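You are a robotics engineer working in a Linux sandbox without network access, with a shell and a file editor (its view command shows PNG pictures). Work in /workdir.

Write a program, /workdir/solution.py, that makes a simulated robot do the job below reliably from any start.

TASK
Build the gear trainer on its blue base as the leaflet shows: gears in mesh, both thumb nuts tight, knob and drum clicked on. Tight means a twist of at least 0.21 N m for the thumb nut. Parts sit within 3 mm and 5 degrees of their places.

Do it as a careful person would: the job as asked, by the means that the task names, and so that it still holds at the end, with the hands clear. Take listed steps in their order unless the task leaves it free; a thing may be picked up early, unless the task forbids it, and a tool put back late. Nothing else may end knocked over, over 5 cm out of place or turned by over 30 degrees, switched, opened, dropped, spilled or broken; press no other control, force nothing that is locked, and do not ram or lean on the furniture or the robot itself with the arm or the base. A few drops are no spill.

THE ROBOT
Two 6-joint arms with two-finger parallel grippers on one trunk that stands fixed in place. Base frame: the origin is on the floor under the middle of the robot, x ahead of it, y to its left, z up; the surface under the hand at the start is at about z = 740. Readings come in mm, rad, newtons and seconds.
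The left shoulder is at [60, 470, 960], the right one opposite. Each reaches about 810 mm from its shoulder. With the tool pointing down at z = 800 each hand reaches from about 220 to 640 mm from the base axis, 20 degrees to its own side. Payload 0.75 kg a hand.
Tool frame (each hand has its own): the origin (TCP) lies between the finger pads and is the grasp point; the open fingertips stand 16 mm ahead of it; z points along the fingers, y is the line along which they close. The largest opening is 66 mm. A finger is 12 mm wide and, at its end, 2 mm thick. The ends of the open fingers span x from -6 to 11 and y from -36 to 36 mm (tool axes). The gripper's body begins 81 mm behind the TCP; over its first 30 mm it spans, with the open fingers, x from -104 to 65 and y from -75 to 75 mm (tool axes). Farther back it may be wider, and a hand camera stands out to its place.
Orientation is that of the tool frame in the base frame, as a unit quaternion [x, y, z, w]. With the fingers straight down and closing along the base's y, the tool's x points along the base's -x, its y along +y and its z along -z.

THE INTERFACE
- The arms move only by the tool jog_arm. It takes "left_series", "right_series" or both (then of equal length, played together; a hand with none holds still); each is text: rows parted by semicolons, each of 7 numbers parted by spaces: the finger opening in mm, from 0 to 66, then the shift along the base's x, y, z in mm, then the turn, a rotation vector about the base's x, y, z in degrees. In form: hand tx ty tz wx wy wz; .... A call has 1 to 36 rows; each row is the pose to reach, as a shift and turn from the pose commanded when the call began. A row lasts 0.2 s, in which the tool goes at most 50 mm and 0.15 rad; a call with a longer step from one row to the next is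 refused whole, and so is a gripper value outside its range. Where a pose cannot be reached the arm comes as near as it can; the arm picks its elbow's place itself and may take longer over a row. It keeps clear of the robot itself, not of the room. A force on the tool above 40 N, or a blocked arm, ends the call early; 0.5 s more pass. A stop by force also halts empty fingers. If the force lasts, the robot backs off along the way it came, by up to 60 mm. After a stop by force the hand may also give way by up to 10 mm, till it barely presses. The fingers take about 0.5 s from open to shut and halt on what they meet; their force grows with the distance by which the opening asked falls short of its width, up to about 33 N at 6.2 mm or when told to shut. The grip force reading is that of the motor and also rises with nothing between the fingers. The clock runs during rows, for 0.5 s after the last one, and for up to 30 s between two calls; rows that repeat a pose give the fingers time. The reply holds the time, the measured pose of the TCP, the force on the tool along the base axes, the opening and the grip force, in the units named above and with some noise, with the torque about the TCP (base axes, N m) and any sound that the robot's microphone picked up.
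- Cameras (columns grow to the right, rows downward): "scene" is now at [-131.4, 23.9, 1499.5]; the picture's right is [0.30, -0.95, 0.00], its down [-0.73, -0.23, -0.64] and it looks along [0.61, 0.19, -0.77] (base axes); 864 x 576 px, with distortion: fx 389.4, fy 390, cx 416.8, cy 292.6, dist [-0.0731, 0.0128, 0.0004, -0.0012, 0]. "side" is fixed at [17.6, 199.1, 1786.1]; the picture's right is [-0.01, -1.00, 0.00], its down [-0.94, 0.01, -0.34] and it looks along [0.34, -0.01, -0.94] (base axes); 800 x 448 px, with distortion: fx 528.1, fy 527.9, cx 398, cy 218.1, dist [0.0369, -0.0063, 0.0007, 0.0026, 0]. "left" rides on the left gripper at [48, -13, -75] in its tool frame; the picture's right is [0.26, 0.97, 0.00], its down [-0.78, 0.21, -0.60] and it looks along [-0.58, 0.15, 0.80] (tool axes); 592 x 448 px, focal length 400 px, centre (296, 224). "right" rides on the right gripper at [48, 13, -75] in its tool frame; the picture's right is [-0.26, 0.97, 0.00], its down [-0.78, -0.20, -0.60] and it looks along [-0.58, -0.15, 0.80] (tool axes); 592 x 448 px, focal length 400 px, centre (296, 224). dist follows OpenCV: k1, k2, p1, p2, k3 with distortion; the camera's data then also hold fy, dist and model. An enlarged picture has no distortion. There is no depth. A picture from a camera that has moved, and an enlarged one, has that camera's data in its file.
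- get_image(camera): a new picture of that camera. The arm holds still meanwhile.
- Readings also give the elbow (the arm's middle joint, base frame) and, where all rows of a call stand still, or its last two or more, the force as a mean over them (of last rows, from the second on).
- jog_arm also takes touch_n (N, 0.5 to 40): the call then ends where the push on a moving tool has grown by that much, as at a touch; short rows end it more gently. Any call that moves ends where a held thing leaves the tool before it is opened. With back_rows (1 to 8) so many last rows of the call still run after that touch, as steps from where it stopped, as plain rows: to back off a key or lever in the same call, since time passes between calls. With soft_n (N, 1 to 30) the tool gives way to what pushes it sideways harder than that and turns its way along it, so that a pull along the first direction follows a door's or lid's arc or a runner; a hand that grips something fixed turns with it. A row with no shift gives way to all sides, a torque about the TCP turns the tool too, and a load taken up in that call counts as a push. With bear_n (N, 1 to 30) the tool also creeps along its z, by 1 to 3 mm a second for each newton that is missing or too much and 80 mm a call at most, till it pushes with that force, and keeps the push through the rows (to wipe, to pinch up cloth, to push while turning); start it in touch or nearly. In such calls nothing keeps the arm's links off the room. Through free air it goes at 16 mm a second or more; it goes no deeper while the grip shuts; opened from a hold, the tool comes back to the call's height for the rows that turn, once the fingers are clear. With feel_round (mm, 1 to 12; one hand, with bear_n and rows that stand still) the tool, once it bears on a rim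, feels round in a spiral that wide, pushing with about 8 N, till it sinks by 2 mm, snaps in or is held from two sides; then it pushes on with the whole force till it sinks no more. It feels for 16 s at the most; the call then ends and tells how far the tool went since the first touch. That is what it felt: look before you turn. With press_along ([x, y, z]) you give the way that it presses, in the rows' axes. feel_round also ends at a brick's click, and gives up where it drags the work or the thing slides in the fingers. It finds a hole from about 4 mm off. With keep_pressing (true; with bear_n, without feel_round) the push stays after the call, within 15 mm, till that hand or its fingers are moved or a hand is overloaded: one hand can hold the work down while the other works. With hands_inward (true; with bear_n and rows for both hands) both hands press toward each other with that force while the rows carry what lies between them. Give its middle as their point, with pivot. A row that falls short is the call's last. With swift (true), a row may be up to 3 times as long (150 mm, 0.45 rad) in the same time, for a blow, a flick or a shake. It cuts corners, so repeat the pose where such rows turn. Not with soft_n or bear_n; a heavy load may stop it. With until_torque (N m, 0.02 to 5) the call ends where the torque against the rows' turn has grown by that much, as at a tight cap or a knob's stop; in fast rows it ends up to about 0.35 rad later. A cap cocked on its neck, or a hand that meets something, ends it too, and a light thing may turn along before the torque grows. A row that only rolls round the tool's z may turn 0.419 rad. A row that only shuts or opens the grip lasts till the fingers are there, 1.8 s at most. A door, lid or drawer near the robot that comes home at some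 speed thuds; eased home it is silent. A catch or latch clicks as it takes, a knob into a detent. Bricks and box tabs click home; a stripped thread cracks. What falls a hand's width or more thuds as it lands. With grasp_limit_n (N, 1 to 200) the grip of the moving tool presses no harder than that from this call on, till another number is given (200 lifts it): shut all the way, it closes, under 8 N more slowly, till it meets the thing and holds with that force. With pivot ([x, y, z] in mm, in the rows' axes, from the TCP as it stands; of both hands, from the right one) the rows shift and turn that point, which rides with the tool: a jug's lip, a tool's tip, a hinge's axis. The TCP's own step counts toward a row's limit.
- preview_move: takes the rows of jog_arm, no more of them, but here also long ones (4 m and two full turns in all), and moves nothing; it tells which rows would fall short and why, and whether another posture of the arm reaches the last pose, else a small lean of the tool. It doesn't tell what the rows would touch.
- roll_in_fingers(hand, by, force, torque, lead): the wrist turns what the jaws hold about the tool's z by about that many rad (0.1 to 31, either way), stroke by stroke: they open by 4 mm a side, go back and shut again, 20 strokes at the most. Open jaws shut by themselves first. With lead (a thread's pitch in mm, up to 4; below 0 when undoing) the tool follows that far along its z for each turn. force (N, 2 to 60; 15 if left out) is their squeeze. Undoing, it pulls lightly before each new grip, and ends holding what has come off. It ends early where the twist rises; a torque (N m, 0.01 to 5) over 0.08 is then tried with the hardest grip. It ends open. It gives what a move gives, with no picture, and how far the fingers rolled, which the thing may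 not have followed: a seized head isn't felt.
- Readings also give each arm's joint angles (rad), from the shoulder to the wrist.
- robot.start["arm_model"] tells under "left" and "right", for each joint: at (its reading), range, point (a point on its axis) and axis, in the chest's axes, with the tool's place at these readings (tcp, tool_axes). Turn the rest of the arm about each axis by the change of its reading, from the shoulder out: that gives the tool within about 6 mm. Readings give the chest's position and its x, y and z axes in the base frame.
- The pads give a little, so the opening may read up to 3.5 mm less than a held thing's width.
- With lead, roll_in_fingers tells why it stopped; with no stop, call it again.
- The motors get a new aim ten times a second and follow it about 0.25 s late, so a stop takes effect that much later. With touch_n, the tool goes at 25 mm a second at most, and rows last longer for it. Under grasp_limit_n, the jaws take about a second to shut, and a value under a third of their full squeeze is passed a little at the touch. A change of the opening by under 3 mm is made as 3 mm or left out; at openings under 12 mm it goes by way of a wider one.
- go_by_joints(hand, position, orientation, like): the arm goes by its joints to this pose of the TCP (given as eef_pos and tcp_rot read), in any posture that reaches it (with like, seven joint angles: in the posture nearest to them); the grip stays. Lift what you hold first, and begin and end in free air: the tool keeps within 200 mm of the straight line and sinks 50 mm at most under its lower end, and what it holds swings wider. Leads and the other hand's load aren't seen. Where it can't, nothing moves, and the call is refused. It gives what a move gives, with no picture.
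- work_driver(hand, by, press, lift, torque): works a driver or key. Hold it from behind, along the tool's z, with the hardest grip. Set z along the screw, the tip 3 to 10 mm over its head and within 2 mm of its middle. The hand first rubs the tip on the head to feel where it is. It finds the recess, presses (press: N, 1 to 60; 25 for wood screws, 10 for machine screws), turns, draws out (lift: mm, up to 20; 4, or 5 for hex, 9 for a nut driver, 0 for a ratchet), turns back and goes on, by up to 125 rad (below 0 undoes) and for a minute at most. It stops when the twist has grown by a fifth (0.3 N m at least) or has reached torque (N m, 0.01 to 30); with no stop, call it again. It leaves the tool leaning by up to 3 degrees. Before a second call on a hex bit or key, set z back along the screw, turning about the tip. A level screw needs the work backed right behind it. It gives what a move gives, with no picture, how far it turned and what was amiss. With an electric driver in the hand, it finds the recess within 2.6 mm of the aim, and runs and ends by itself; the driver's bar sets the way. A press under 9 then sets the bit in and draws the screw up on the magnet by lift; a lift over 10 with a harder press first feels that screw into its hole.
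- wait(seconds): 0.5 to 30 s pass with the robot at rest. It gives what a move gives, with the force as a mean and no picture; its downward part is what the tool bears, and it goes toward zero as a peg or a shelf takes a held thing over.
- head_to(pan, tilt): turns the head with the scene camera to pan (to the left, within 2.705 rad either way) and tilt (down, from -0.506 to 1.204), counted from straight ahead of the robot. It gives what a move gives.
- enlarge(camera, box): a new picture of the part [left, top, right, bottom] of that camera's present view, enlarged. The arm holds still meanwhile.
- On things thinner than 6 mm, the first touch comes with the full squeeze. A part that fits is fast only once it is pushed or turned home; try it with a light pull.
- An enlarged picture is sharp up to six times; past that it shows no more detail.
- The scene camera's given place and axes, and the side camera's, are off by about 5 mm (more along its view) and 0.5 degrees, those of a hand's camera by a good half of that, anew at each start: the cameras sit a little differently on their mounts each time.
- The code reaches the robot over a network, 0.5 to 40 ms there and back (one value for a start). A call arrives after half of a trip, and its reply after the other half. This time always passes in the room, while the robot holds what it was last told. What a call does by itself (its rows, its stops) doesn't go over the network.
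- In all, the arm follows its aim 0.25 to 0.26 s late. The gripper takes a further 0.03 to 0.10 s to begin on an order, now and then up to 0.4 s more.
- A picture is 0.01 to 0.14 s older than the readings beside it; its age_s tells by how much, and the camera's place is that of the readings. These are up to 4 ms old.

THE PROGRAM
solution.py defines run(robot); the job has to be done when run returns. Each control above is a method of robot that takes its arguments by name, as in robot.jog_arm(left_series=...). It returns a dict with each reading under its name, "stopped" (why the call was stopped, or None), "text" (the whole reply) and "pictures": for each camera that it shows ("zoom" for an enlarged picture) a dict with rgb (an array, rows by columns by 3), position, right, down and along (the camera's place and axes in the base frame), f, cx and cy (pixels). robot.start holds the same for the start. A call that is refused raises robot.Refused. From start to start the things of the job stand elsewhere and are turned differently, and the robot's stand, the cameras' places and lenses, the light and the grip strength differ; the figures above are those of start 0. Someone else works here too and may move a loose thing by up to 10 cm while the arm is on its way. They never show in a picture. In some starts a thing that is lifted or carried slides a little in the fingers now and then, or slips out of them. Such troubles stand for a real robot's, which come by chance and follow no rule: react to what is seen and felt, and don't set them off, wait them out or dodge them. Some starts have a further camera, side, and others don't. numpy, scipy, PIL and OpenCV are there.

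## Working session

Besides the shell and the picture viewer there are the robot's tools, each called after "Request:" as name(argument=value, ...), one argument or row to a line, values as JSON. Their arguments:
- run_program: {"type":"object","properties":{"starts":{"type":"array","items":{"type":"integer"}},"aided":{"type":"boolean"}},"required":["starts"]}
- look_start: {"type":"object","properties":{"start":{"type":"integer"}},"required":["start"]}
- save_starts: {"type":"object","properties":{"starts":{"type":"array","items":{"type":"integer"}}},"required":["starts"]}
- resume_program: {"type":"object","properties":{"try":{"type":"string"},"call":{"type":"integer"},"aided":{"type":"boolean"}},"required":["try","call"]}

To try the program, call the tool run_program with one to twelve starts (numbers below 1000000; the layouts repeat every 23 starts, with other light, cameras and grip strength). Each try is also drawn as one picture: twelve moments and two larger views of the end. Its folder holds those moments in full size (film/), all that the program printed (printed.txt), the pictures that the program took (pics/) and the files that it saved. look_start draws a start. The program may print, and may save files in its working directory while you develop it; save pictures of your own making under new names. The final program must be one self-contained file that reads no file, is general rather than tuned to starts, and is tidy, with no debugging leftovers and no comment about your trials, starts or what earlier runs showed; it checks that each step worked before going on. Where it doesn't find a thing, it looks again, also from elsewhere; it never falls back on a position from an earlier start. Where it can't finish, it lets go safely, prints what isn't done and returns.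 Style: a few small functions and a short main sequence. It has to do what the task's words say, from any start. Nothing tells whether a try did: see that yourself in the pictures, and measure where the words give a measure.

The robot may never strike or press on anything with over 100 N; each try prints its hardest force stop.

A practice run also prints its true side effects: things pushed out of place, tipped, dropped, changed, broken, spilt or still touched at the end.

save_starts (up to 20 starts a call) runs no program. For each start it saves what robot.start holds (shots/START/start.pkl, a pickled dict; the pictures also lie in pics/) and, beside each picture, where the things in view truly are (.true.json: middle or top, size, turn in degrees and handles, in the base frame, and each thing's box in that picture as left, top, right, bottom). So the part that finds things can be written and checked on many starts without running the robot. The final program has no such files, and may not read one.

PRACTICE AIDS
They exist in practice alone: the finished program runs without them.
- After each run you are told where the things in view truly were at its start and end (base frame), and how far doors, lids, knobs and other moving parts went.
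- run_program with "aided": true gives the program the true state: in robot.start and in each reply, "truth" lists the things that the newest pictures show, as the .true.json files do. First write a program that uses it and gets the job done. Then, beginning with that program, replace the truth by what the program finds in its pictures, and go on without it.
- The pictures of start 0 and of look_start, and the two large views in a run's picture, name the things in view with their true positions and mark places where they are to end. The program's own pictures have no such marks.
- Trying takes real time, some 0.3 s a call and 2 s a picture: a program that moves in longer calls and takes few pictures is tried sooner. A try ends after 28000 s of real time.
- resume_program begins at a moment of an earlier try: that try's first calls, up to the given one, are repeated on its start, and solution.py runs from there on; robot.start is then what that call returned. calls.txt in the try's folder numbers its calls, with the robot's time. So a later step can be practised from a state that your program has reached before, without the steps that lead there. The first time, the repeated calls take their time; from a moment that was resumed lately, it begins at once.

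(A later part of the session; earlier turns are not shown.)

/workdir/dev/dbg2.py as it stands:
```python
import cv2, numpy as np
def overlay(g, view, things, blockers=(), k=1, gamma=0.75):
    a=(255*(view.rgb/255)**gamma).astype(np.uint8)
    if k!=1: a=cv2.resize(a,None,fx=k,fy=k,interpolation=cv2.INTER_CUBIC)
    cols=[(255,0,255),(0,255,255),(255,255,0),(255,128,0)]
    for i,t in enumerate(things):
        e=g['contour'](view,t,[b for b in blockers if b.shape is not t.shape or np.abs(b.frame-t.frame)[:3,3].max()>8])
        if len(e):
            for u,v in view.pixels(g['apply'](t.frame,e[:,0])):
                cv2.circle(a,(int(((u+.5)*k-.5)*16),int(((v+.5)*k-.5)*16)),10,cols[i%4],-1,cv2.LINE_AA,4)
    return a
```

Request:
run_program(
  starts=[59,60,62,63,65,66,67,68,81,82,179,107],
)

```text
start 59: the program ran to its end; ended at 1590 s after 773 calls; force stops 0; side effects: none; picture: runs/047_start59/film.png
truly, at the start (base frame, mm): brass bush middle [544.0, 179.0, 748.0], turned -20.0 degrees; brass bush middle [673.0, 108.0, 748.0], turned 7.0 degrees; brass bush middle [292.0, -24.0, 748.0], turned 37.0 degrees; brass bush middle [381.0, 91.0, 748.0], turned 147.0 degrees; brass bush middle [381.0, -6.0, 748.0], turned 135.0 degrees; brass bush middle [283.0, 167.0, 748.0], turned 13.0 degrees; red gear shaft middle [605.0, 33.0, 782.0], turned -9.0 degrees; white gear shaft middle [641.0, 194.0, 772.0], turned -135.0 degrees; green gear shaft middle [704.0, 343.0, 782.0], turned 135.0 degrees; bearing bridge middle [370.0, 266.0, 745.0], turned -84.0 degrees; spacer pillar middle [542.0, -298.0, 762.0], turned -146.0 degrees; spacer pillar middle [552.0, -147.0, 762.0], turned -83.0 degrees; thumb nut middle [645.0, -230.0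, 747.0], turned -103.0 degrees; thumb nut middle [356.0, -75.0, 747.0], turned -154.0 degrees; hand knob middle [591.0, -43.0, 748.0], turned 69.0 degrees; output drum middle [453.0, -194.0, 748.0], turned 84.0 degrees
truly, at the end (base frame, mm): brass bush middle [497.0, 10.0, 811.0], turned -30.0 degrees; brass bush middle [496.0, -38.0, 811.0], turned -26.0 degrees; brass bush middle [497.0, 10.0, 757.0], turned 56.0 degrees; brass bush middle [497.0, -38.0, 757.0], turned 106.0 degrees; brass bush middle [497.0, 58.0, 757.0], turned 178.0 degrees; brass bush middle [497.0, 58.0, 811.0], turned 90.0 degrees; red gear shaft middle [497.0, 58.0, 792.0], turned -49.0 degrees; white gear shaft middle [497.0, 10.0, 786.0], turned -62.0 degrees; green gear shaft middle [497.0, -38.0, 792.0], turned 109.0 degrees; bearing bridge middle [497.0, 10.0, 806.0], turned 90.0 degrees; spacer pillar middle [497.0, 114.0, 780.0], turned -77.0 degrees; spacer pillar middle [497.0, -94.0, 780.0], turned -80.0 degrees; thumb nut middle [497.0, -94.0, 818.0], turned -81.0 degrees; thumb nut middle [497.0, 114.0, 818.0], turned -120.0 degrees; hand knob middle [497.0, 58.0, 831.0], turned 124.0 degrees; output drum middle [497.0, -38.0, 831.0], turned 57.0 degrees

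start 60: the program ran to its end; ended at 1582 s after 752 calls; force stops 0; side effects: none; picture: runs/047_start60/film.png
truly, at the start (base frame, mm): brass bush middle [712.0, 338.0, 748.0], turned 27.0 degrees; brass bush middle [373.0, 393.0, 748.0], turned 145.0 degrees; brass bush middle [339.0, 207.0, 748.0], turned -84.0 degrees; brass bush middle [330.0, 91.0, 748.0], turned 147.0 degrees; brass bush middle [555.0, 175.0, 748.0], turned 113.0 degrees; brass bush middle [573.0, 56.0, 748.0], turned -173.0 degrees; red gear shaft middle [423.0, 201.0, 782.0], turned 73.0 degrees; white gear shaft middle [373.0, 308.0, 776.0], turned -52.0 degrees; green gear shaft middle [644.0, 64.0, 782.0], turned 167.0 degrees; bearing bridge middle [332.0, -83.0, 745.0], turned -85.0 degrees; spacer pillar middle [457.0, -155.0, 762.0], turned 126.0 degrees; spacer pillar middle [274.0, -32.0, 762.0], turned -174.0 degrees; thumb nut middle [589.0, -57.0, 747.0], turned 16.0 degrees; thumb nut middle [524.0, -343.0, 747.0], turned 100.0 degrees; hand knob middle [513.0, -198.0, 748.0], turned 173.0 degrees; output drum middle [512.0, -287.0, 748.0], turned 76.0 degrees
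truly, at the end (base frame, mm): brass bush middle [497.0, -38.0, 811.0], turned -11.0 degrees; brass bush middle [497.0, -38.0, 757.0], turned -41.0 degrees; brass bush middle [497.0, 10.0, 811.0], turned 133.0 degrees; brass bush middle [497.0, 10.0, 757.0], turned 89.0 degrees; brass bush middle [497.0, 58.0, 811.0], turned 162.0 degrees; red gear shaft middle [497.0, 58.0, 792.0], turned 51.0 degrees; white gear shaft middle [497.0, 10.0, 786.0], turned 168.0 degrees; green gear shaft middle [497.0, -38.0, 792.0], turned 151.0 degrees; bearing bridge middle [497.0, 9.0, 806.0], turned 90.0 degrees; spacer pillar middle [497.0, -94.0, 780.0], turned 133.0 degrees; spacer pillar middle [497.0, 114.0, 780.0], turned -145.0 degrees; thumb nut middle [497.0, -94.0, 818.0], turned 42.0 degrees; thumb nut middle [497.0, 114.0, 818.0], turned 44.0 degrees; hand knob middle [497.0, 58.0, 831.0], turned 122.0 degrees; output drum middle [497.0, -38.0, 831.0], turned 136.0 degrees; red lead middle [359.0, -590.0, 743.0]

start 62: the program ran to its end; ended at 1482 s after 682 calls; force stops 0; side effects: none; picture: runs/047_start62/film.png
truly, at the start (base frame, mm): brass bush middle [388.0, -14.0, 748.0], turned -49.0 degrees; brass bush middle [371.0, 186.0, 748.0], turned -105.0 degrees; brass bush middle [351.0, -76.0, 748.0], turned -18.0 degrees; brass bush middle [473.0, 195.0, 748.0], turned 133.0 degrees; brass bush middle [654.0, -206.0, 748.0], turned 42.0 degrees; brass bush middle [385.0, -152.0, 748.0], turned 19.0 degrees; red gear shaft middle [295.0, 195.0, 782.0], turned 16.0 degrees; white gear shaft middle [579.0, -6.0, 772.0], turned -42.0 degrees; green gear shaft middle [386.0, 96.0, 782.0], turned 68.0 degrees; bearing bridge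 middle [396.0, -315.0, 745.0], turned -62.0 degrees; spacer pillar middle [555.0, -228.0, 762.0], turned 156.0 degrees; spacer pillar middle [291.0, -361.0, 762.0], turned -35.0 degrees; thumb nut middle [641.0, -265.0, 747.0], turned -147.0 degrees; thumb nut middle [660.0, -508.0, 747.0], turned 1.0 degrees; hand knob middle [392.0, -579.0, 748.0], turned -34.0 degrees; output drum middle [592.0, -432.0, 748.0], turned -6.0 degrees
truly, at the end (base frame, mm): brass bush middle [497.0, -238.0, 757.0], turned -83.0 degrees; brass bush middle [497.0, -238.0, 811.0], turned -97.0 degrees; brass bush middle [497.0, -142.0, 757.0], turned -19.0 degrees; brass bush middle [497.0, -142.0, 811.0], turned 79.0 degrees; brass bush middle [497.0, -190.0, 811.0], turned 47.0 degrees; brass bush middle [497.0, -190.0, 757.0], turned 4.0 degrees; red gear shaft middle [497.0, -142.0, 792.0], turned 42.0 degrees; white gear shaft middle [497.0, -190.0, 786.0], turned 29.0 degrees; green gear shaft middle [497.0, -238.0, 792.0], turned 109.0 degrees; bearing bridge middle [497.0, -190.0, 806.0], turned -90.0 degrees; spacer pillar middle [497.0, -294.0, 780.0], turned 152.0 degrees; spacer pillar middle [497.0, -86.0, 780.0], turned 59.0 degrees; thumb nut middle [497.0, -294.0, 818.0], turned -142.0 degrees; thumb nut middle [497.0, -86.0, 818.0], turned 63.0 degrees; hand knob middle [497.0, -142.0, 831.0], turned 22.0 degrees; output drum middle [497.0, -238.0, 831.0], turned 18.0 degrees
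Trying again: the bush slipped out of the fingers
Trying again: the bush isn't where it was
Trying again: the bush slipped out of the fingers
Trying again: the thumb nut slipped out of the fingers

start 63: the program ran to its end; ended at 1618 s after 768 calls; force stops 0; side effects: none; picture: runs/047_start63/film.png
truly, at the start (base frame, mm): brass bush middle [294.0, 184.0, 748.0], turned 53.0 degrees; brass bush middle [430.0, 285.0, 748.0], turned -169.0 degrees; brass bush middle [327.0, 316.0, 748.0], turned -138.0 degrees; brass bush middle [496.0, 187.0, 748.0], turned 137.0 degrees; brass bush middle [628.0, 195.0, 748.0], turned -147.0 degrees; brass bush middle [309.0, 60.0, 748.0], turned 34.0 degrees; red gear shaft middle [609.0, 44.0, 782.0], turned 53.0 degrees; white gear shaft middle [435.0, 395.0, 776.0], turned 146.0 degrees; green gear shaft middle [635.0, 351.0, 782.0], turned 85.0 degrees; bearing bridge middle [392.0, 89.0, 745.0], turned 83.0 degrees; spacer pillar middle [322.0, -234.0, 762.0], turned 63.0 degrees; spacer pillar middle [602.0, -318.0, 762.0], turned -24.0 degrees; thumb nut middle [431.0, -222.0, 747.0], turned -48.0 degrees; thumb nut middle [626.0, -39.0, 747.0], turned 81.0 degrees; hand knob middle [577.0, -161.0, 748.0], turned 99.0 degrees; output drum middle [354.0, -105.0, 748.0], turned -5.0 degrees
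truly, at the end (base frame, mm): brass bush middle [497.0, 58.0, 811.0], turned -10.0 degrees; brass bush middle [497.0, -38.0, 757.0], turned 19.0 degrees; brass bush middle [497.0, -38.0, 811.0], turned 50.0 degrees; brass bush middle [497.0, 10.0, 757.0], turned 149.0 degrees; brass bush middle [497.0, 10.0, 811.0], turned -168.0 degrees; brass bush middle [497.0, 58.0, 758.0], turned 92.0 degrees; red gear shaft middle [497.0, 58.0, 793.0], turned 63.0 degrees; white gear shaft middle [497.0, 10.0, 786.0], turned 70.0 degrees; green gear shaft middle [497.0, -38.0, 792.0], turned 12.0 degrees; bearing bridge middle [497.0, 10.0, 806.0], turned -90.0 degrees; spacer pillar middle [497.0, 114.0, 780.0], turned 107.0 degrees; spacer pillar middle [497.0, -94.0, 780.0], turned -1.0 degrees; thumb nut middle [497.0, -94.0, 818.0], turned -52.0 degrees; thumb nut middle [497.0, 114.0, 818.0], turned -41.0 degrees; hand knob middle [497.0, 58.0, 831.0], turned 78.0 degrees; output drum middle [497.0, -38.0, 831.0], turned -59.0 degrees

start 65: the program ran to its end; ended at 1289 s after 598 calls; force stops 0; side effects: none; picture: runs/047_start65/film.png
truly, at the start (base frame, mm): brass bush middle [693.0, 276.0, 748.0], turned 89.0 degrees; brass bush middle [378.0, 275.0, 748.0], turned 59.0 degrees; brass bush middle [345.0, 210.0, 748.0], turned 51.0 degrees; brass bush middle [301.0, 288.0, 748.0], turned 164.0 degrees; brass bush middle [346.0, 87.0, 748.0], turned 71.0 degrees; brass bush middle [326.0, 425.0, 748.0], turned 82.0 degrees; red gear shaft middle [358.0, 341.0, 782.0], turned -14.0 degrees; white gear shaft middle [466.0, 245.0, 776.0], turned -20.0 degrees; green gear shaft middle [603.0, 195.0, 782.0], turned -32.0 degrees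; bearing bridge middle [336.0, -82.0, 745.0], turned -44.0 degrees; spacer pillar middle [581.0, -155.0, 762.0], turned 50.0 degrees; spacer pillar middle [567.0, -20.0, 762.0], turned 96.0 degrees; thumb nut middle [297.0, -222.0, 747.0], turned -97.0 degrees; thumb nut middle [477.0, -212.0, 747.0], turned 102.0 degrees; hand knob middle [388.0, -249.0, 748.0], turned 114.0 degrees; output drum middle [558.0, 30.0, 748.0], turned 83.0 degrees
truly, at the end (base frame, mm): brass bush middle [447.0, 12.0, 811.0], turned 27.0 degrees; brass bush middle [447.0, 12.0, 757.0], turned -7.0 degrees; brass bush middle [447.0, 108.0, 757.0], turned 50.0 degrees; brass bush middle [447.0, 60.0, 811.0], turned 77.0 degrees; brass bush middle [447.0, 60.0, 757.0], turned 89.0 degrees; brass bush middle [447.0, 108.0, 811.0], turned 62.0 degrees; red gear shaft middle [447.0, 108.0, 792.0], turned -61.0 degrees; white gear shaft middle [447.0, 60.0, 786.0], turned -19.0 degrees; green gear shaft middle [447.0, 12.0, 792.0], turned -59.0 degrees; bearing bridge middle [447.0, 60.0, 806.0], turned -90.0 degrees; spacer pillar middle [447.0, -44.0, 780.0], turned 69.0 degrees; spacer pillar middle [447.0, 164.0, 780.0], turned 27.0 degrees; thumb nut middle [447.0, -44.0, 818.0], turned -144.0 degrees; thumb nut middle [447.0, 164.0, 818.0], turned 161.0 degrees; hand knob middle [447.0, 108.0, 831.0], turned -65.0 degrees; output drum middle [447.0, 12.0, 831.0], turned 73.0 degrees

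start 66: the program ran to its end; ended at 1702 s after 777 calls; force stops 0; side effects: none; picture: runs/047_start66/film.png
truly, at the start (base frame, mm): brass bush middle [555.0, 124.0, 748.0], turned -25.0 degrees; brass bush middle [437.0, 29.0, 748.0], turned -93.0 degrees; brass bush middle [412.0, 219.0, 748.0], turned -117.0 degrees; brass bush middle [313.0, 187.0, 748.0], turned 51.0 degrees; brass bush middle [417.0, -62.0, 748.0], turned -15.0 degrees; brass bush middle [561.0, -15.0, 748.0], turned -83.0 degrees; red gear shaft middle [401.0, 282.0, 782.0], turned 98.0 degrees; white gear shaft middle [574.0, 196.0, 772.0], turned -176.0 degrees; green gear shaft middle [353.0, 375.0, 782.0], turned 71.0 degrees; bearing bridge middle [352.0, -52.0, 745.0], turned -92.0 degrees; spacer pillar middle [535.0, -126.0, 762.0], turned -147.0 degrees; spacer pillar middle [449.0, -243.0, 762.0], turned -160.0 degrees; thumb nut middle [540.0, -182.0, 747.0], turned -131.0 degrees; thumb nut middle [415.0, -155.0, 747.0], turned -133.0 degrees; hand knob middle [405.0, -391.0, 748.0], turned 123.0 degrees; output drum middle [505.0, -302.0, 748.0], turned 33.0 degrees
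truly, at the end (base frame, mm): brass bush middle [497.0, 58.0, 811.0], turned -36.0 degrees; brass bush middle [497.0, 10.0, 757.0], turned -106.0 degrees; brass bush middle [497.0, 58.0, 757.0], turned -171.0 degrees; brass bush middle [497.0, -38.0, 757.0], turned -164.0 degrees; brass bush middle [497.0, -39.0, 811.0], turned -124.0 degrees; brass bush middle [497.0, 10.0, 811.0], turned 41.0 degrees; red gear shaft middle [497.0, 58.0, 792.0], turned 38.0 degrees; white gear shaft middle [497.0, 10.0, 786.0], turned -166.0 degrees; green gear shaft middle [497.0, -39.0, 792.0], turned -152.0 degrees; bearing bridge middle [497.0, 9.0, 806.0], turned -90.0 degrees; spacer pillar middle [497.0, -94.0, 780.0], turned -122.0 degrees; spacer pillar middle [497.0, 113.0, 780.0], turned -102.0 degrees; thumb nut middle [497.0, -94.0, 818.0], turned -115.0 degrees; thumb nut middle [497.0, 114.0, 818.0], turned -7.0 degrees; hand knob middle [497.0, 58.0, 831.0], turned -43.0 degrees; output drum middle [497.0, -39.0, 831.0], turned 27.0 degrees
Trying again: the bush slipped out of the fingers

start 67: the program ran to its end; ended at 1620 s after 733 calls; force stops 0; side effects: none; picture: runs/047_start67/film.png
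truly, at the start (base frame, mm): brass bush middle [606.0, 172.0, 748.0], turned 155.0 degrees; brass bush middle [415.0, 301.0, 748.0], turned -92.0 degrees; brass bush middle [642.0, 52.0, 748.0], turned -139.0 degrees; brass bush middle [658.0, 247.0, 748.0], turned 7.0 degrees; brass bush middle [341.0, 229.0, 748.0], turned 140.0 degrees; brass bush middle [578.0, -23.0, 748.0], turned -160.0 degrees; red gear shaft middle [415.0, 236.0, 782.0], turned -45.0 degrees; white gear shaft middle [416.0, 79.0, 772.0], turned -92.0 degrees; green gear shaft middle [703.0, 324.0, 782.0], turned -130.0 degrees; bearing bridge middle [346.0, 47.0, 745.0], turned -79.0 degrees; spacer pillar middle [696.0, -290.0, 762.0], turned -117.0 degrees; spacer pillar middle [533.0, -244.0, 762.0], turned -172.0 degrees; thumb nut middle [349.0, -263.0, 747.0], turned -154.0 degrees; thumb nut middle [418.0, -229.0, 747.0], turned -135.0 degrees; hand knob middle [618.0, -128.0, 748.0], turned -127.0 degrees; output drum middle [621.0, -308.0, 748.0], turned 39.0 degrees
truly, at the end (base frame, mm): brass bush middle [497.0, 10.0, 757.0], turned 144.0 degrees; brass bush middle [497.0, 58.0, 757.0], turned -37.0 degrees; brass bush middle [497.0, -38.0, 811.0], turned -162.0 degrees; brass bush middle [497.0, 10.0, 811.0], turned -20.0 degrees; brass bush middle [497.0, -38.0, 757.0], turned -44.0 degrees; brass bush middle [497.0, 58.0, 811.0], turned -4.0 degrees; red gear shaft middle [497.0, 58.0, 792.0], turned -66.0 degrees; white gear shaft middle [497.0, 10.0, 786.0], turned 23.0 degrees; green gear shaft middle [497.0, -38.0, 792.0], turned -176.0 degrees; bearing bridge middle [497.0, 10.0, 806.0], turned -90.0 degrees; spacer pillar middle [497.0, -95.0, 780.0], turned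 -50.0 degrees; spacer pillar middle [497.0, 114.0, 780.0], turned -111.0 degrees; thumb nut middle [497.0, 114.0, 818.0], turned 68.0 degrees; thumb nut middle [497.0, -94.0, 818.0], turned -135.0 degrees; hand knob middle [497.0, 58.0, 831.0], turned -118.0 degrees; output drum middle [497.0, -38.0, 831.0], turned 66.0 degrees

start 68: the program ran to its end; ended at 831 s after 391 calls; force stops 0; side effects: none; picture: runs/047_start68/film.png
truly, at the start (base frame, mm): brass bush middle [350.0, 284.0, 748.0], turned 14.0 degrees; brass bush middle [308.0, 173.0, 748.0], turned -76.0 degrees; brass bush middle [287.0, 249.0, 748.0], turned 47.0 degrees; brass bush middle [363.0, 122.0, 748.0], turned 66.0 degrees; brass bush middle [597.0, 107.0, 748.0], turned -83.0 degrees; brass bush middle [573.0, 15.0, 748.0], turned -62.0 degrees; red gear shaft middle [430.0, 122.0, 782.0], turned -33.0 degrees; white gear shaft middle [649.0, 249.0, 772.0], turned -62.0 degrees; green gear shaft middle [459.0, 346.0, 782.0], turned 147.0 degrees; bearing bridge middle [334.0, -67.0, 745.0], turned -69.0 degrees; spacer pillar middle [584.0, -199.0, 762.0], turned 99.0 degrees; spacer pillar middle [387.0, -270.0, 762.0], turned 30.0 degrees; thumb nut middle [359.0, -320.0, 747.0], turned -56.0 degrees; thumb nut middle [497.0, -346.0, 747.0], turned 134.0 degrees; hand knob middle [379.0, -407.0, 748.0], turned 180.0 degrees; output drum middle [598.0, -309.0, 748.0], turned -53.0 degrees
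truly, at the end (base frame, mm): brass bush middle [497.0, -38.0, 757.0], turned -161.0 degrees; brass bush middle [497.0, 58.0, 757.0], turned 25.0 degrees; brass bush middle [497.0, 9.0, 811.0], turned -174.0 degrees; brass bush middle [497.0, 10.0, 757.0], turned 119.0 degrees; brass bush middle [497.0, 58.0, 811.0], turned -90.0 degrees; brass bush middle [555.0, -49.0, 748.0], turned 3.0 degrees; red gear shaft middle [497.0, 58.0, 793.0], turned -38.0 degrees; white gear shaft middle [497.0, 10.0, 786.0], turned -32.0 degrees; green gear shaft middle [497.0, -39.0, 792.0], turned -90.0 degrees; bearing bridge middle [497.0, 9.0, 806.0], turned 90.0 degrees; spacer pillar middle [497.0, -94.0, 780.0], turned 114.0 degrees; spacer pillar middle [497.0, 114.0, 780.0], turned 69.0 degrees; thumb nut middle [359.0, -320.0, 747.0], turned -56.0 degrees; thumb nut middle [497.0, -346.0, 747.0], turned 134.0 degrees; hand knob middle [379.0, -407.0, 748.0], turned 180.0 degrees; output drum middle [598.0, -309.0, 748.0], turned -53.0 degrees
Trying again: the bush slipped out of the fingers
Trying again: the fingers missed the white gear
Trying again: no hand can bring the bush to its place
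Trying again: no hand can bring the bush to its place
Trying again: no hand can bring the bush to its place
Trying again: no hand can bring the bush to its place
Trying again: no hand can bring the bush to its place
Trying again: no hand can bring the bush to its place
Trying again: no hand can bring the bush to its place
Trying again: no hand can bring the bush to its place
Trying again: no hand can bring the bush to its place
Trying again: no hand can bring the bush to its place
Trying again: no hand can bring the bush to its place
Not finished, as no hand can bring the bush to its place. Still to do: bush, thumb nut, thumb nut, knob, drum

start 81: the program ran to its end; ended at 1801 s after 888 calls; force stops 0; side effects: none; picture: runs/047_start81/film.png
truly, at the start (base frame, mm): brass bush middle [344.0, 391.0, 748.0], turned 41.0 degrees; brass bush middle [566.0, 410.0, 748.0], turned -19.0 degrees; brass bush middle [281.0, 271.0, 748.0], turned 140.0 degrees; brass bush middle [629.0, 140.0, 748.0], turned -73.0 degrees; brass bush middle [297.0, 130.0, 748.0], turned 152.0 degrees; brass bush middle [293.0, 65.0, 748.0], turned 4.0 degrees; red gear shaft middle [351.0, 247.0, 782.0], turned 78.0 degrees; white gear shaft middle [437.0, 320.0, 772.0], turned -59.0 degrees; green gear shaft middle [483.0, 178.0, 782.0], turned 43.0 degrees; bearing bridge middle [383.0, -88.0, 745.0], turned 102.0 degrees; spacer pillar middle [295.0, -163.0, 762.0], turned 127.0 degrees; spacer pillar middle [520.0, -130.0, 762.0], turned -104.0 degrees; thumb nut middle [602.0, -243.0, 747.0], turned -35.0 degrees; thumb nut middle [612.0, 48.0, 747.0], turned -159.0 degrees; hand knob middle [636.0, -55.0, 748.0], turned -60.0 degrees; output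 drum middle [468.0, -203.0, 748.0], turned 153.0 degrees
truly, at the end (base frame, mm): brass bush middle [497.0, 10.0, 811.0], turned 143.0 degrees; brass bush middle [497.0, 10.0, 757.0], turned -34.0 degrees; brass bush middle [497.0, 58.0, 811.0], turned -169.0 degrees; brass bush middle [497.0, -38.0, 811.0], turned -86.0 degrees; brass bush middle [497.0, -38.0, 757.0], turned 101.0 degrees; brass bush middle [497.0, 58.0, 757.0], turned 77.0 degrees; red gear shaft middle [497.0, 58.0, 792.0], turned 39.0 degrees; white gear shaft middle [497.0, 10.0, 786.0], turned 51.0 degrees; green gear shaft middle [496.0, -39.0, 792.0], turned -51.0 degrees; bearing bridge middle [497.0, 10.0, 806.0], turned 90.0 degrees; spacer pillar middle [498.0, 114.0, 780.0], turned 107.0 degrees; spacer pillar middle [497.0, -94.0, 780.0], turned -120.0 degrees; thumb nut middle [497.0, -94.0, 818.0], turned -8.0 degrees; thumb nut middle [497.0, 114.0, 818.0], turned 137.0 degrees; hand knob middle [497.0, 58.0, 831.0], turned -65.0 degrees; output drum middle [496.0, -39.0, 831.0], turned 121.0 degrees
Trying again: the bush isn't where it was
Trying again: the thumb nut isn't fast

start 82: the program ran to its end; ended at 1551 s after 711 calls; force stops 0; side effects: none; picture: runs/047_start82/film.png
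truly, at the start (base frame, mm): brass bush middle [544.0, 179.0, 748.0], turned -20.0 degrees; brass bush middle [673.0, 108.0, 748.0], turned 7.0 degrees; brass bush middle [292.0, -24.0, 748.0], turned 37.0 degrees; brass bush middle [381.0, 91.0, 748.0], turned 147.0 degrees; brass bush middle [381.0, -6.0, 748.0], turned 135.0 degrees; brass bush middle [283.0, 167.0, 748.0], turned 13.0 degrees; red gear shaft middle [605.0, 33.0, 782.0], turned -9.0 degrees; white gear shaft middle [641.0, 194.0, 772.0], turned -135.0 degrees; green gear shaft middle [704.0, 343.0, 782.0], turned 135.0 degrees; bearing bridge middle [370.0, 266.0, 745.0], turned -84.0 degrees; spacer pillar middle [542.0, -298.0, 762.0], turned -146.0 degrees; spacer pillar middle [552.0, -147.0, 762.0], turned -83.0 degrees; thumb nut middle [645.0, -230.0, 747.0], turned -103.0 degrees; thumb nut middle [356.0, -75.0, 747.0], turned -154.0 degrees; hand knob middle [591.0, -43.0, 748.0], turned 69.0 degrees; output drum middle [453.0, -194.0, 748.0], turned 84.0 degrees
truly, at the end (base frame, mm): brass bush middle [497.0, 10.0, 811.0], turned -12.0 degrees; brass bush middle [497.0, -38.0, 811.0], turned -30.0 degrees; brass bush middle [497.0, 58.0, 757.0], turned 77.0 degrees; brass bush middle [497.0, 58.0, 811.0], turned -157.0 degrees; brass bush middle [497.0, 10.0, 757.0], turned 148.0 degrees; brass bush middle [497.0, -38.0, 757.0], turned 167.0 degrees; red gear shaft middle [497.0, 58.0, 792.0], turned -65.0 degrees; white gear shaft middle [497.0, 10.0, 786.0], turned -157.0 degrees; green gear shaft middle [497.0, -38.0, 792.0], turned 111.0 degrees; bearing bridge middle [497.0, 10.0, 806.0], turned 90.0 degrees; spacer pillar middle [497.0, 114.0, 780.0], turned -83.0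 degrees; spacer pillar middle [497.0, -94.0, 780.0], turned -74.0 degrees; thumb nut middle [497.0, -94.0, 818.0], turned -102.0 degrees; thumb nut middle [497.0, 114.0, 818.0], turned -121.0 degrees; hand knob middle [497.0, 58.0, 831.0], turned 119.0 degrees; output drum middle [497.0, -38.0, 831.0], turned 60.0 degrees
Trying again: the bush isn't where it was
Trying again: the bush slipped out of the fingers
Trying again: the thumb nut isn't fast

start 179: the program ran to its end; ended at 1212 s after 469 calls; force stops 0; side effects: none; picture: runs/047_start179/film.png
truly, at the start (base frame, mm): brass bush middle [441.0, 46.0, 748.0], turned 123.0 degrees; brass bush middle [474.0, 145.0, 748.0], turned 176.0 degrees; brass bush middle [374.0, 147.0, 748.0], turned 155.0 degrees; brass bush middle [328.0, -132.0, 748.0], turned 52.0 degrees; brass bush middle [445.0, 232.0, 748.0], turned -14.0 degrees; brass bush middle [338.0, -238.0, 748.0], turned -168.0 degrees; red gear shaft middle [620.0, -48.0, 782.0], turned 70.0 degrees; white gear shaft middle [706.0, 98.0, 772.0], turned 140.0 degrees; green gear shaft middle [529.0, 244.0, 782.0], turned -177.0 degrees; bearing bridge middle [424.0, -138.0, 745.0], turned 92.0 degrees; spacer pillar middle [545.0, -351.0, 762.0], turned 3.0 degrees; spacer pillar middle [594.0, -427.0, 762.0], turned -130.0 degrees; thumb nut middle [615.0, -302.0, 747.0], turned 88.0 degrees; thumb nut middle [386.0, -442.0, 747.0], turned -111.0 degrees; hand knob middle [345.0, -334.0, 748.0], turned -135.0 degrees; output drum middle [472.0, -368.0, 748.0], turned 116.0 degrees
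truly, at the end (base frame, mm): brass bush middle [547.0, -188.0, 757.0], turned 89.0 degrees; brass bush middle [474.0, 145.0, 748.0], turned 176.0 degrees; brass bush middle [374.0, 147.0, 748.0], turned 155.0 degrees; brass bush middle [547.0, -140.0, 757.0], turned 55.0 degrees; brass bush middle [445.0, 230.0, 748.0], turned -15.0 degrees; brass bush middle [547.0, -92.0, 757.0], turned -111.0 degrees; red gear shaft middle [548.0, -92.0, 792.0], turned 99.0 degrees; white gear shaft middle [547.0, -140.0, 786.0], turned 174.0 degrees; green gear shaft middle [510.0, 309.0, 749.0], turned 22.0 degrees; bearing bridge middle [424.0, -138.0, 745.0], turned 92.0 degrees; spacer pillar middle [545.0, -351.0, 762.0], turned 3.0 degrees; spacer pillar middle [594.0, -427.0, 762.0], turned -130.0 degrees; thumb nut middle [615.0, -302.0, 747.0], turned 88.0 degrees; thumb nut middle [386.0, -442.0, 747.0], turned -111.0 degrees; hand knob middle [345.0, -334.0, 748.0], turned -135.0 degrees; output drum middle [472.0, -368.0, 748.0], turned 116.0 degrees
Trying again: the green gear isn't where it was
Trying again: the green gear isn't where it was
Trying again: no green gear is to be found
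Trying again: the green gear isn't where it was
Trying again: no green gear is to be found
Trying again: the green gear isn't where it was
Trying again: no green gear is to be found
Trying again: the green gear isn't where it was
Trying again: no green gear is to be found
Trying again: the green gear isn't where it was
Trying again: no green gear is to be found
Not finished, as no green gear is to be found. Still to do: green gear, pillar, pillar, bridge, bush, bush, bush, thumb nut, thumb nut, knob, drum

start 107: the program ran to its end; ended at 1375 s after 624 calls; force stops 0; side effects: none; picture: runs/047_start107/film.png
truly, at the start (base frame, mm): brass bush middle [256.0, 123.0, 748.0], turned 92.0 degrees; brass bush middle [213.0, 257.0, 748.0], turned -148.0 degrees; brass bush middle [252.0, 50.0, 748.0], turned -103.0 degrees; brass bush middle [273.0, 310.0, 748.0], turned -51.0 degrees; brass bush middle [208.0, -34.0, 748.0], turned -53.0 degrees; brass bush middle [556.0, 172.0, 748.0], turned -128.0 degrees; red gear shaft middle [530.0, 59.0, 782.0], turned 148.0 degrees; white gear shaft middle [406.0, 93.0, 776.0], turned -8.0 degrees; green gear shaft middle [494.0, -59.0, 770.0], turned -127.0 degrees; bearing bridge middle [316.0, -4.0, 745.0], turned -90.0 degrees; spacer pillar middle [240.0, -291.0, 762.0], turned 102.0 degrees; spacer pillar middle [571.0, -371.0, 762.0], turned 48.0 degrees; thumb nut middle [563.0, -143.0, 747.0], turned -11.0 degrees; thumb nut middle [234.0, -243.0, 747.0], turned -168.0 degrees; hand knob middle [536.0, -271.0, 748.0], turned -70.0 degrees; output drum middle [350.0, -344.0, 748.0], turned -42.0 degrees
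truly, at the end (base frame, mm): brass bush middle [397.0, -138.0, 757.0], turned 164.0 degrees; brass bush middle [397.0, -138.0, 811.0], turned 32.0 degrees; brass bush middle [397.0, -90.0, 757.0], turned -88.0 degrees; brass bush middle [397.0, -90.0, 811.0], turned 79.0 degrees; brass bush middle [397.0, -42.0, 757.0], turned -128.0 degrees; brass bush middle [397.0, -42.0, 811.0], turned -153.0 degrees; red gear shaft middle [397.0, -42.0, 792.0], turned 139.0 degrees; white gear shaft middle [397.0, -90.0, 786.0], turned -84.0 degrees; green gear shaft middle [397.0, -138.0, 792.0], turned 177.0 degrees; bearing bridge middle [397.0, -90.0, 806.0], turned -90.0 degrees; spacer pillar middle [397.0, -194.0, 780.0], turned 106.0 degrees; spacer pillar middle [397.0, 14.0, 780.0], turned 93.0 degrees; thumb nut middle [397.0, 14.0, 818.0], turned 17.0 degrees; thumb nut middle [397.0, -194.0, 818.0], turned -154.0 degrees; hand knob middle [397.0, -42.0, 831.0], turned -40.0 degrees; output drum middle [397.0, -138.0, 831.0], turned -22.0 degrees
```

```bash
cd /workdir && ls runs/047_start68 runs/047_start179 | head -40 && cat dev/hooks.py dev/res.sh dev/ck.py dev/ov.py
```

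```text
runs/047_start179:
calls.txt
film
film.png
pics
printed.txt
solution.py

runs/047_start68:
calls.txt
film
film.png
pics
printed.txt
solution.py
# appended to practice builds only
import sys, time, pickle, traceback, os
sys.path.insert(0, '/workdir/dev')
from dbg2 import overlay
np.set_printoptions(linewidth=400, suppress=True, precision=1)
_S = dict(n=0, t=0.0, pic=0, t0=time.time(), c0=time.process_time())
def note(*words, level=1, picture=None):
    tail = ''
    if picture is not None:
        _S['pic'] += 1
        view, things, blockers = picture
        cv2.imwrite(f"ov{_S['pic']:03d}.jpg", overlay(globals(), view, things, blockers)[..., ::-1], [1, 88]); tail = f" [ov{_S['pic']:03d} n{_S['n']}]"
        with open('views.pkl', 'ab') as f: pickle.dump((_S['pic'], _S['n'], view.frame, view.f, view.centre, [(t.shape.name, t.frame) for t in things], [(t.shape.name, t.frame) for t in blockers]), f)
    with open('log.txt', 'a') as f:
        f.write(f"{'  ' * (level - 1)}c{_S['n']} t{_S['t']:.0f} " + ' '.join(f'{w:.2f}' if isinstance(w, (float, np.floating)) or getattr(w, 'shape', 1) == () else str(w) for w in words) + tail + '\n')
def record(*row):
    with open('moves.pkl', 'ab') as f: pickle.dump(row, f)
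_SHAPES = {s.name: s for s in (*PARTS, BASE, RACK, LEAFLET)}
def _flat(t): return t and (t.shape.name, t.frame, t.loose)
def _full(t): return t and Thing(_SHAPES[t[0]], t[1], t[2])
def checkpoint(bench, todo):
    arms = [{**{k: v for k, v in vars(a).items() if k not in ('robot', 'reply')}, 'load': _flat(a.load)} for a in bench.arms]
    rest = {k: v for k, v in vars(bench).items() if k not in ('robot', 'arms', 'things', 'base', 'rack', 'ghosts', 'done')}
    pickle.dump((arms, rest, [_flat(t) for t in bench.things], len(todo), _S['t']), open(f"ck{_S['n']:04d}.pkl", 'wb'))
    note('CHECKPOINT', 16 - len(todo), 'cpu', time.process_time() - _S['c0'])
def restore(robot, path):
    arms, rest, things, left, _ = pickle.load(open(path, 'rb'))
    bench = object.__new__(Bench); bench.ghosts = []; vars(bench).update(rest, robot=robot, things=[_full(t) for t in things], arms=[])
    bench.base, bench.rack = bench.things[:2]
    for state in arms:
        arm = object.__new__(Arm); arm.snaps = []; arm.misses = []; vars(arm).update(state, robot=robot, reply=robot.start, load=_full(state['load'])); bench.arms.append(arm)
    bench.recentre()
    steps = leaflet_steps(); bench.done = steps[:16 - left]
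    for step in bench.done: step.fitted = nearest(bench.fixed()[3:], step.part(bench).heart)
    return bench, steps[16 - left:]
_USUAL = ('left_', 'right_', 'chest', 'head', 'time', 'left joints', 'right joints', 'stops so far')
class Counting:
    def __init__(self, robot):
        self._robot, self.start, self.Refused = robot, robot.start, robot.Refused
    def __getattr__(self, name):
        def call(**kw):
            r = getattr(self._robot, name)(**kw)
            _S['n'] += 1; _S['t'] = r.get('time', _S['t'])
            for line in r.get('text', '').splitlines() if name not in ('get_image', 'enlarge') else ():
                if line.strip() and not line.startswith(_USUAL): note('TEXT', line[:300])
            return r
        return call
_run = run
def run(robot):
    try: _run(Counting(robot))
    except Exception: note('CRASH', traceback.format_exc()); print('CRASH')
    note('END real', time.time() - _S['t0'], 'cpu', time.process_time() - _S['c0'])

def resume(path, steps=16):
    def go(robot):
        bench, todo = restore(robot, path)
        try: build(bench, todo[:steps] if steps < 0 else todo)
        except Failed as e: print('GAVE UP', e)
        park(bench)
        bench.zoom(bench.base.heart, (70, 150, 110))
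    return go
if 'RESUME' in globals(): _run = resume(RESUME)
#!/bin/bash
# res.sh RUN CALL : build a solution that resumes from that checkpoint
echo "RESUME = '/workdir/runs/$1/ck$(printf %04d $2).pkl'" > /tmp/res.py; ls /workdir/runs/$1/ck$(printf %04d $2).pkl && python /workdir/dev/build.py /tmp/res.py
exec(open('/workdir/dev/views.py').read())
import time
note=lambda *a,**k: None
def bench_at(run,call):
    arms,rest,things,left,_=pickle.load(open(f'/workdir/runs/{run}/ck{call:04d}.pkl','rb'))
    full=lambda t: t and Thing(SH[t[0]],t[1],t[2])
    b=object.__new__(Bench); b.ghosts=[]; vars(b).update(rest,robot=None,things=[full(t) for t in things],arms=[]); b.base,b.rack=b.things[:2]
    for st in arms:
        a=object.__new__(Arm); a.misses=[]; vars(a).update(st,robot=None,reply={st['hand']+'_finger_gap':30},load=full(st['load'])); b.arms.append(a)
    return b,leaflet_steps()[16-left:]
import sys,cv2; sys.path.insert(0,'/workdir/dev'); from mont import mont
# ov.py RUN n n n ... -> /tmp/a.png
import glob
d=glob.glob(f'/workdir/runs/{sys.argv[1]}*')[0]; ns=sys.argv[2:]
mont([cv2.imread(f'{d}/ov{int(n):03d}.jpg')[...,::-1] for n in ns],'/tmp/a.png',min(3,len(ns)) if len(ns)!=4 else 2,1.0 if len(ns)<=4 else 0.8,ns)
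```

View /workdir/runs/047_start68/film.png

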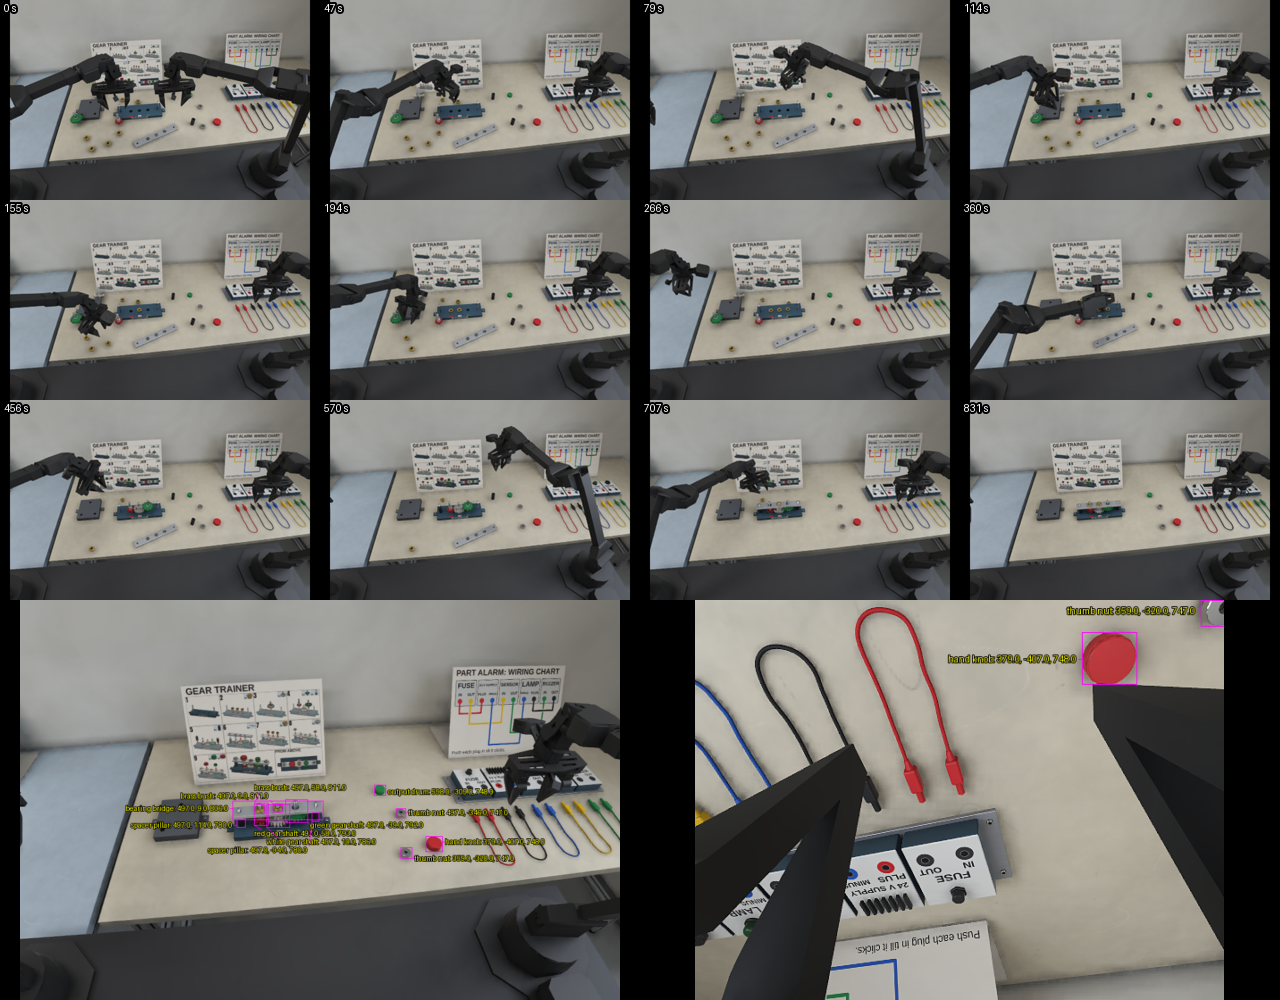

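View /workdir/runs/047_start179/film.png

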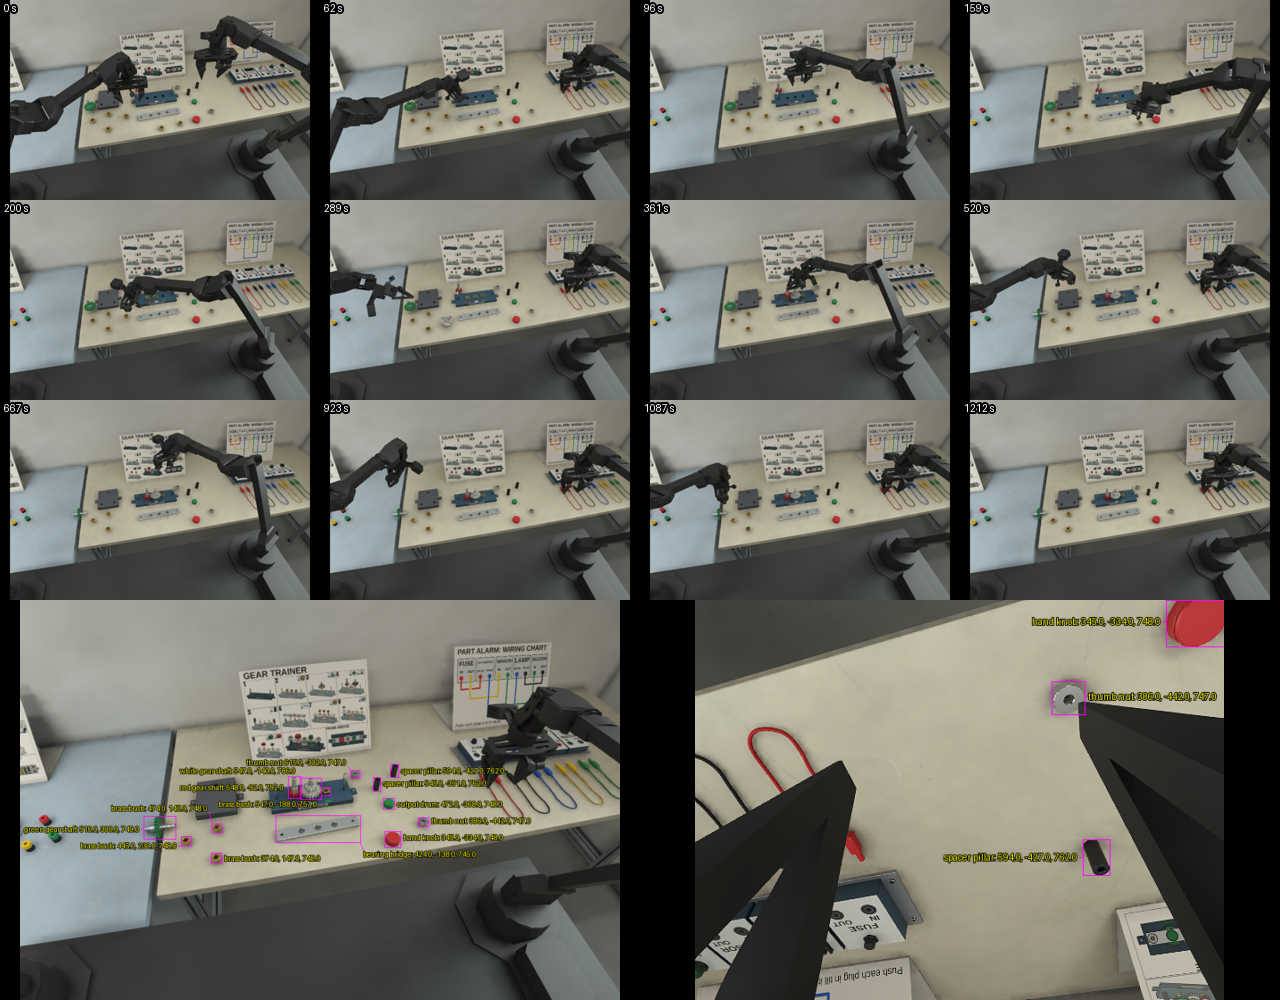

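```bash
cd /workdir && sed -n '1,3p' runs/047_start179/calls.txt | cut -c1-200; awk '{print $1,$2,$3,$4,$5,$6}' runs/047_start179/calls.txt | sed -n '195,262p' | cut -c1-100 | column -c 200; ls runs/047_start179/pics | grep png | tr '\n' ' '
```

```text
1 4.8 s jog_arm
2 7.4 s jog_arm
3 7.4 s get_image
000_left.png 000_right.png 000_scene.png 000_side.png 004_scene.png 005_zoom.png 006_zoom.png 007_zoom.png 008_zoom.png 009_zoom.png 010_zoom.png 011_zoom.png 012_zoom.png 013_zoom.png 014_left.png 019_left.png 023_left.png 027_left.png 031_right.png 035_right.png 039_right.png 043_right.png 047_right.png 049_right.png 057_right.png 060_right.png 072_right.png 076_right.png 078_right.png 085_right.png 088_right.png 097_right.png 100_right.png 102_right.png 112_right.png 114_right.png 124_right.png 130_left.png 133_left.png 141_left.png 143_left.png 156_right.png 158_right.png 164_right.png 167_right.png 175_right.png 179_right.png 181_right.png 186_right.png 188_right.png 198_right.png 204_left.png 210_right.png 213_zoom.png 214_zoom.png 215_zoom.png 216_zoom.png 217_zoom.png 218_zoom.png 222_left.png 227_right.png 231_zoom.png 232_zoom.png 233_zoom.png 234_zoom.png 235_zoom.png 236_zoom.png 239_right.png 243_right.png 246_right.png 248_right.png 253_left.png 255_left.png 257_left.png 259_left.png 263_right.png 266_right.png 268_right.png 270_right.png 273_right.png 276_zoom.png 277_zoom.png 278_zoom.png 279_zoom.png 280_zoom.png 281_zoom.png 285_left.png 290_right.png 294_zoom.png 295_zoom.png 296_zoom.png 297_zoom.png 298_zoom.png 299_zoom.png 302_right.png 305_right.png 309_right.png 311_right.png 315_left.png 317_left.png 319_left.png 321_left.png 326_right.png 328_right.png 330_right.png 332_right.png 335_right.png 339_zoom.png 340_zoom.png 341_zoom.png 342_zoom.png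 343_zoom.png 344_zoom.png 348_left.png 355_right.png 358_zoom.png 359_zoom.png 360_zoom.png 361_zoom.png 362_zoom.png 363_zoom.png 366_right.png 369_right.png 373_right.png 375_right.png 379_left.png 381_left.png 383_left.png 385_left.png 389_right.png 392_right.png 394_right.png 396_right.png 399_right.png 402_zoom.png 403_zoom.png 404_zoom.png 405_zoom.png 406_zoom.png 407_zoom.png 411_left.png 416_right.png 419_zoom.png 420_zoom.png 421_zoom.png 422_zoom.png 423_zoom.png 424_zoom.png 427_right.png 431_right.png 434_right.png 436_right.png 440_left.png 442_left.png 444_left.png 446_left.png 451_right.png 453_right.png 455_right.png 457_right.png 460_right.png 463_zoom.png 464_zoom.png 465_zoom.png 466_zoom.png 467_zoom.png 468_zoom.png 472_left.png 477_right.png 480_zoom.png 481_zoom.png 482_zoom.png 483_zoom.png 484_zoom.png 485_zoom.png 488_right.png 492_right.png 495_right.png 497_right.png 501_left.png 503_left.png 505_left.png 507_left.png 511_right.png 513_right.png 515_right.png 518_right.png bash: column: command not found
```

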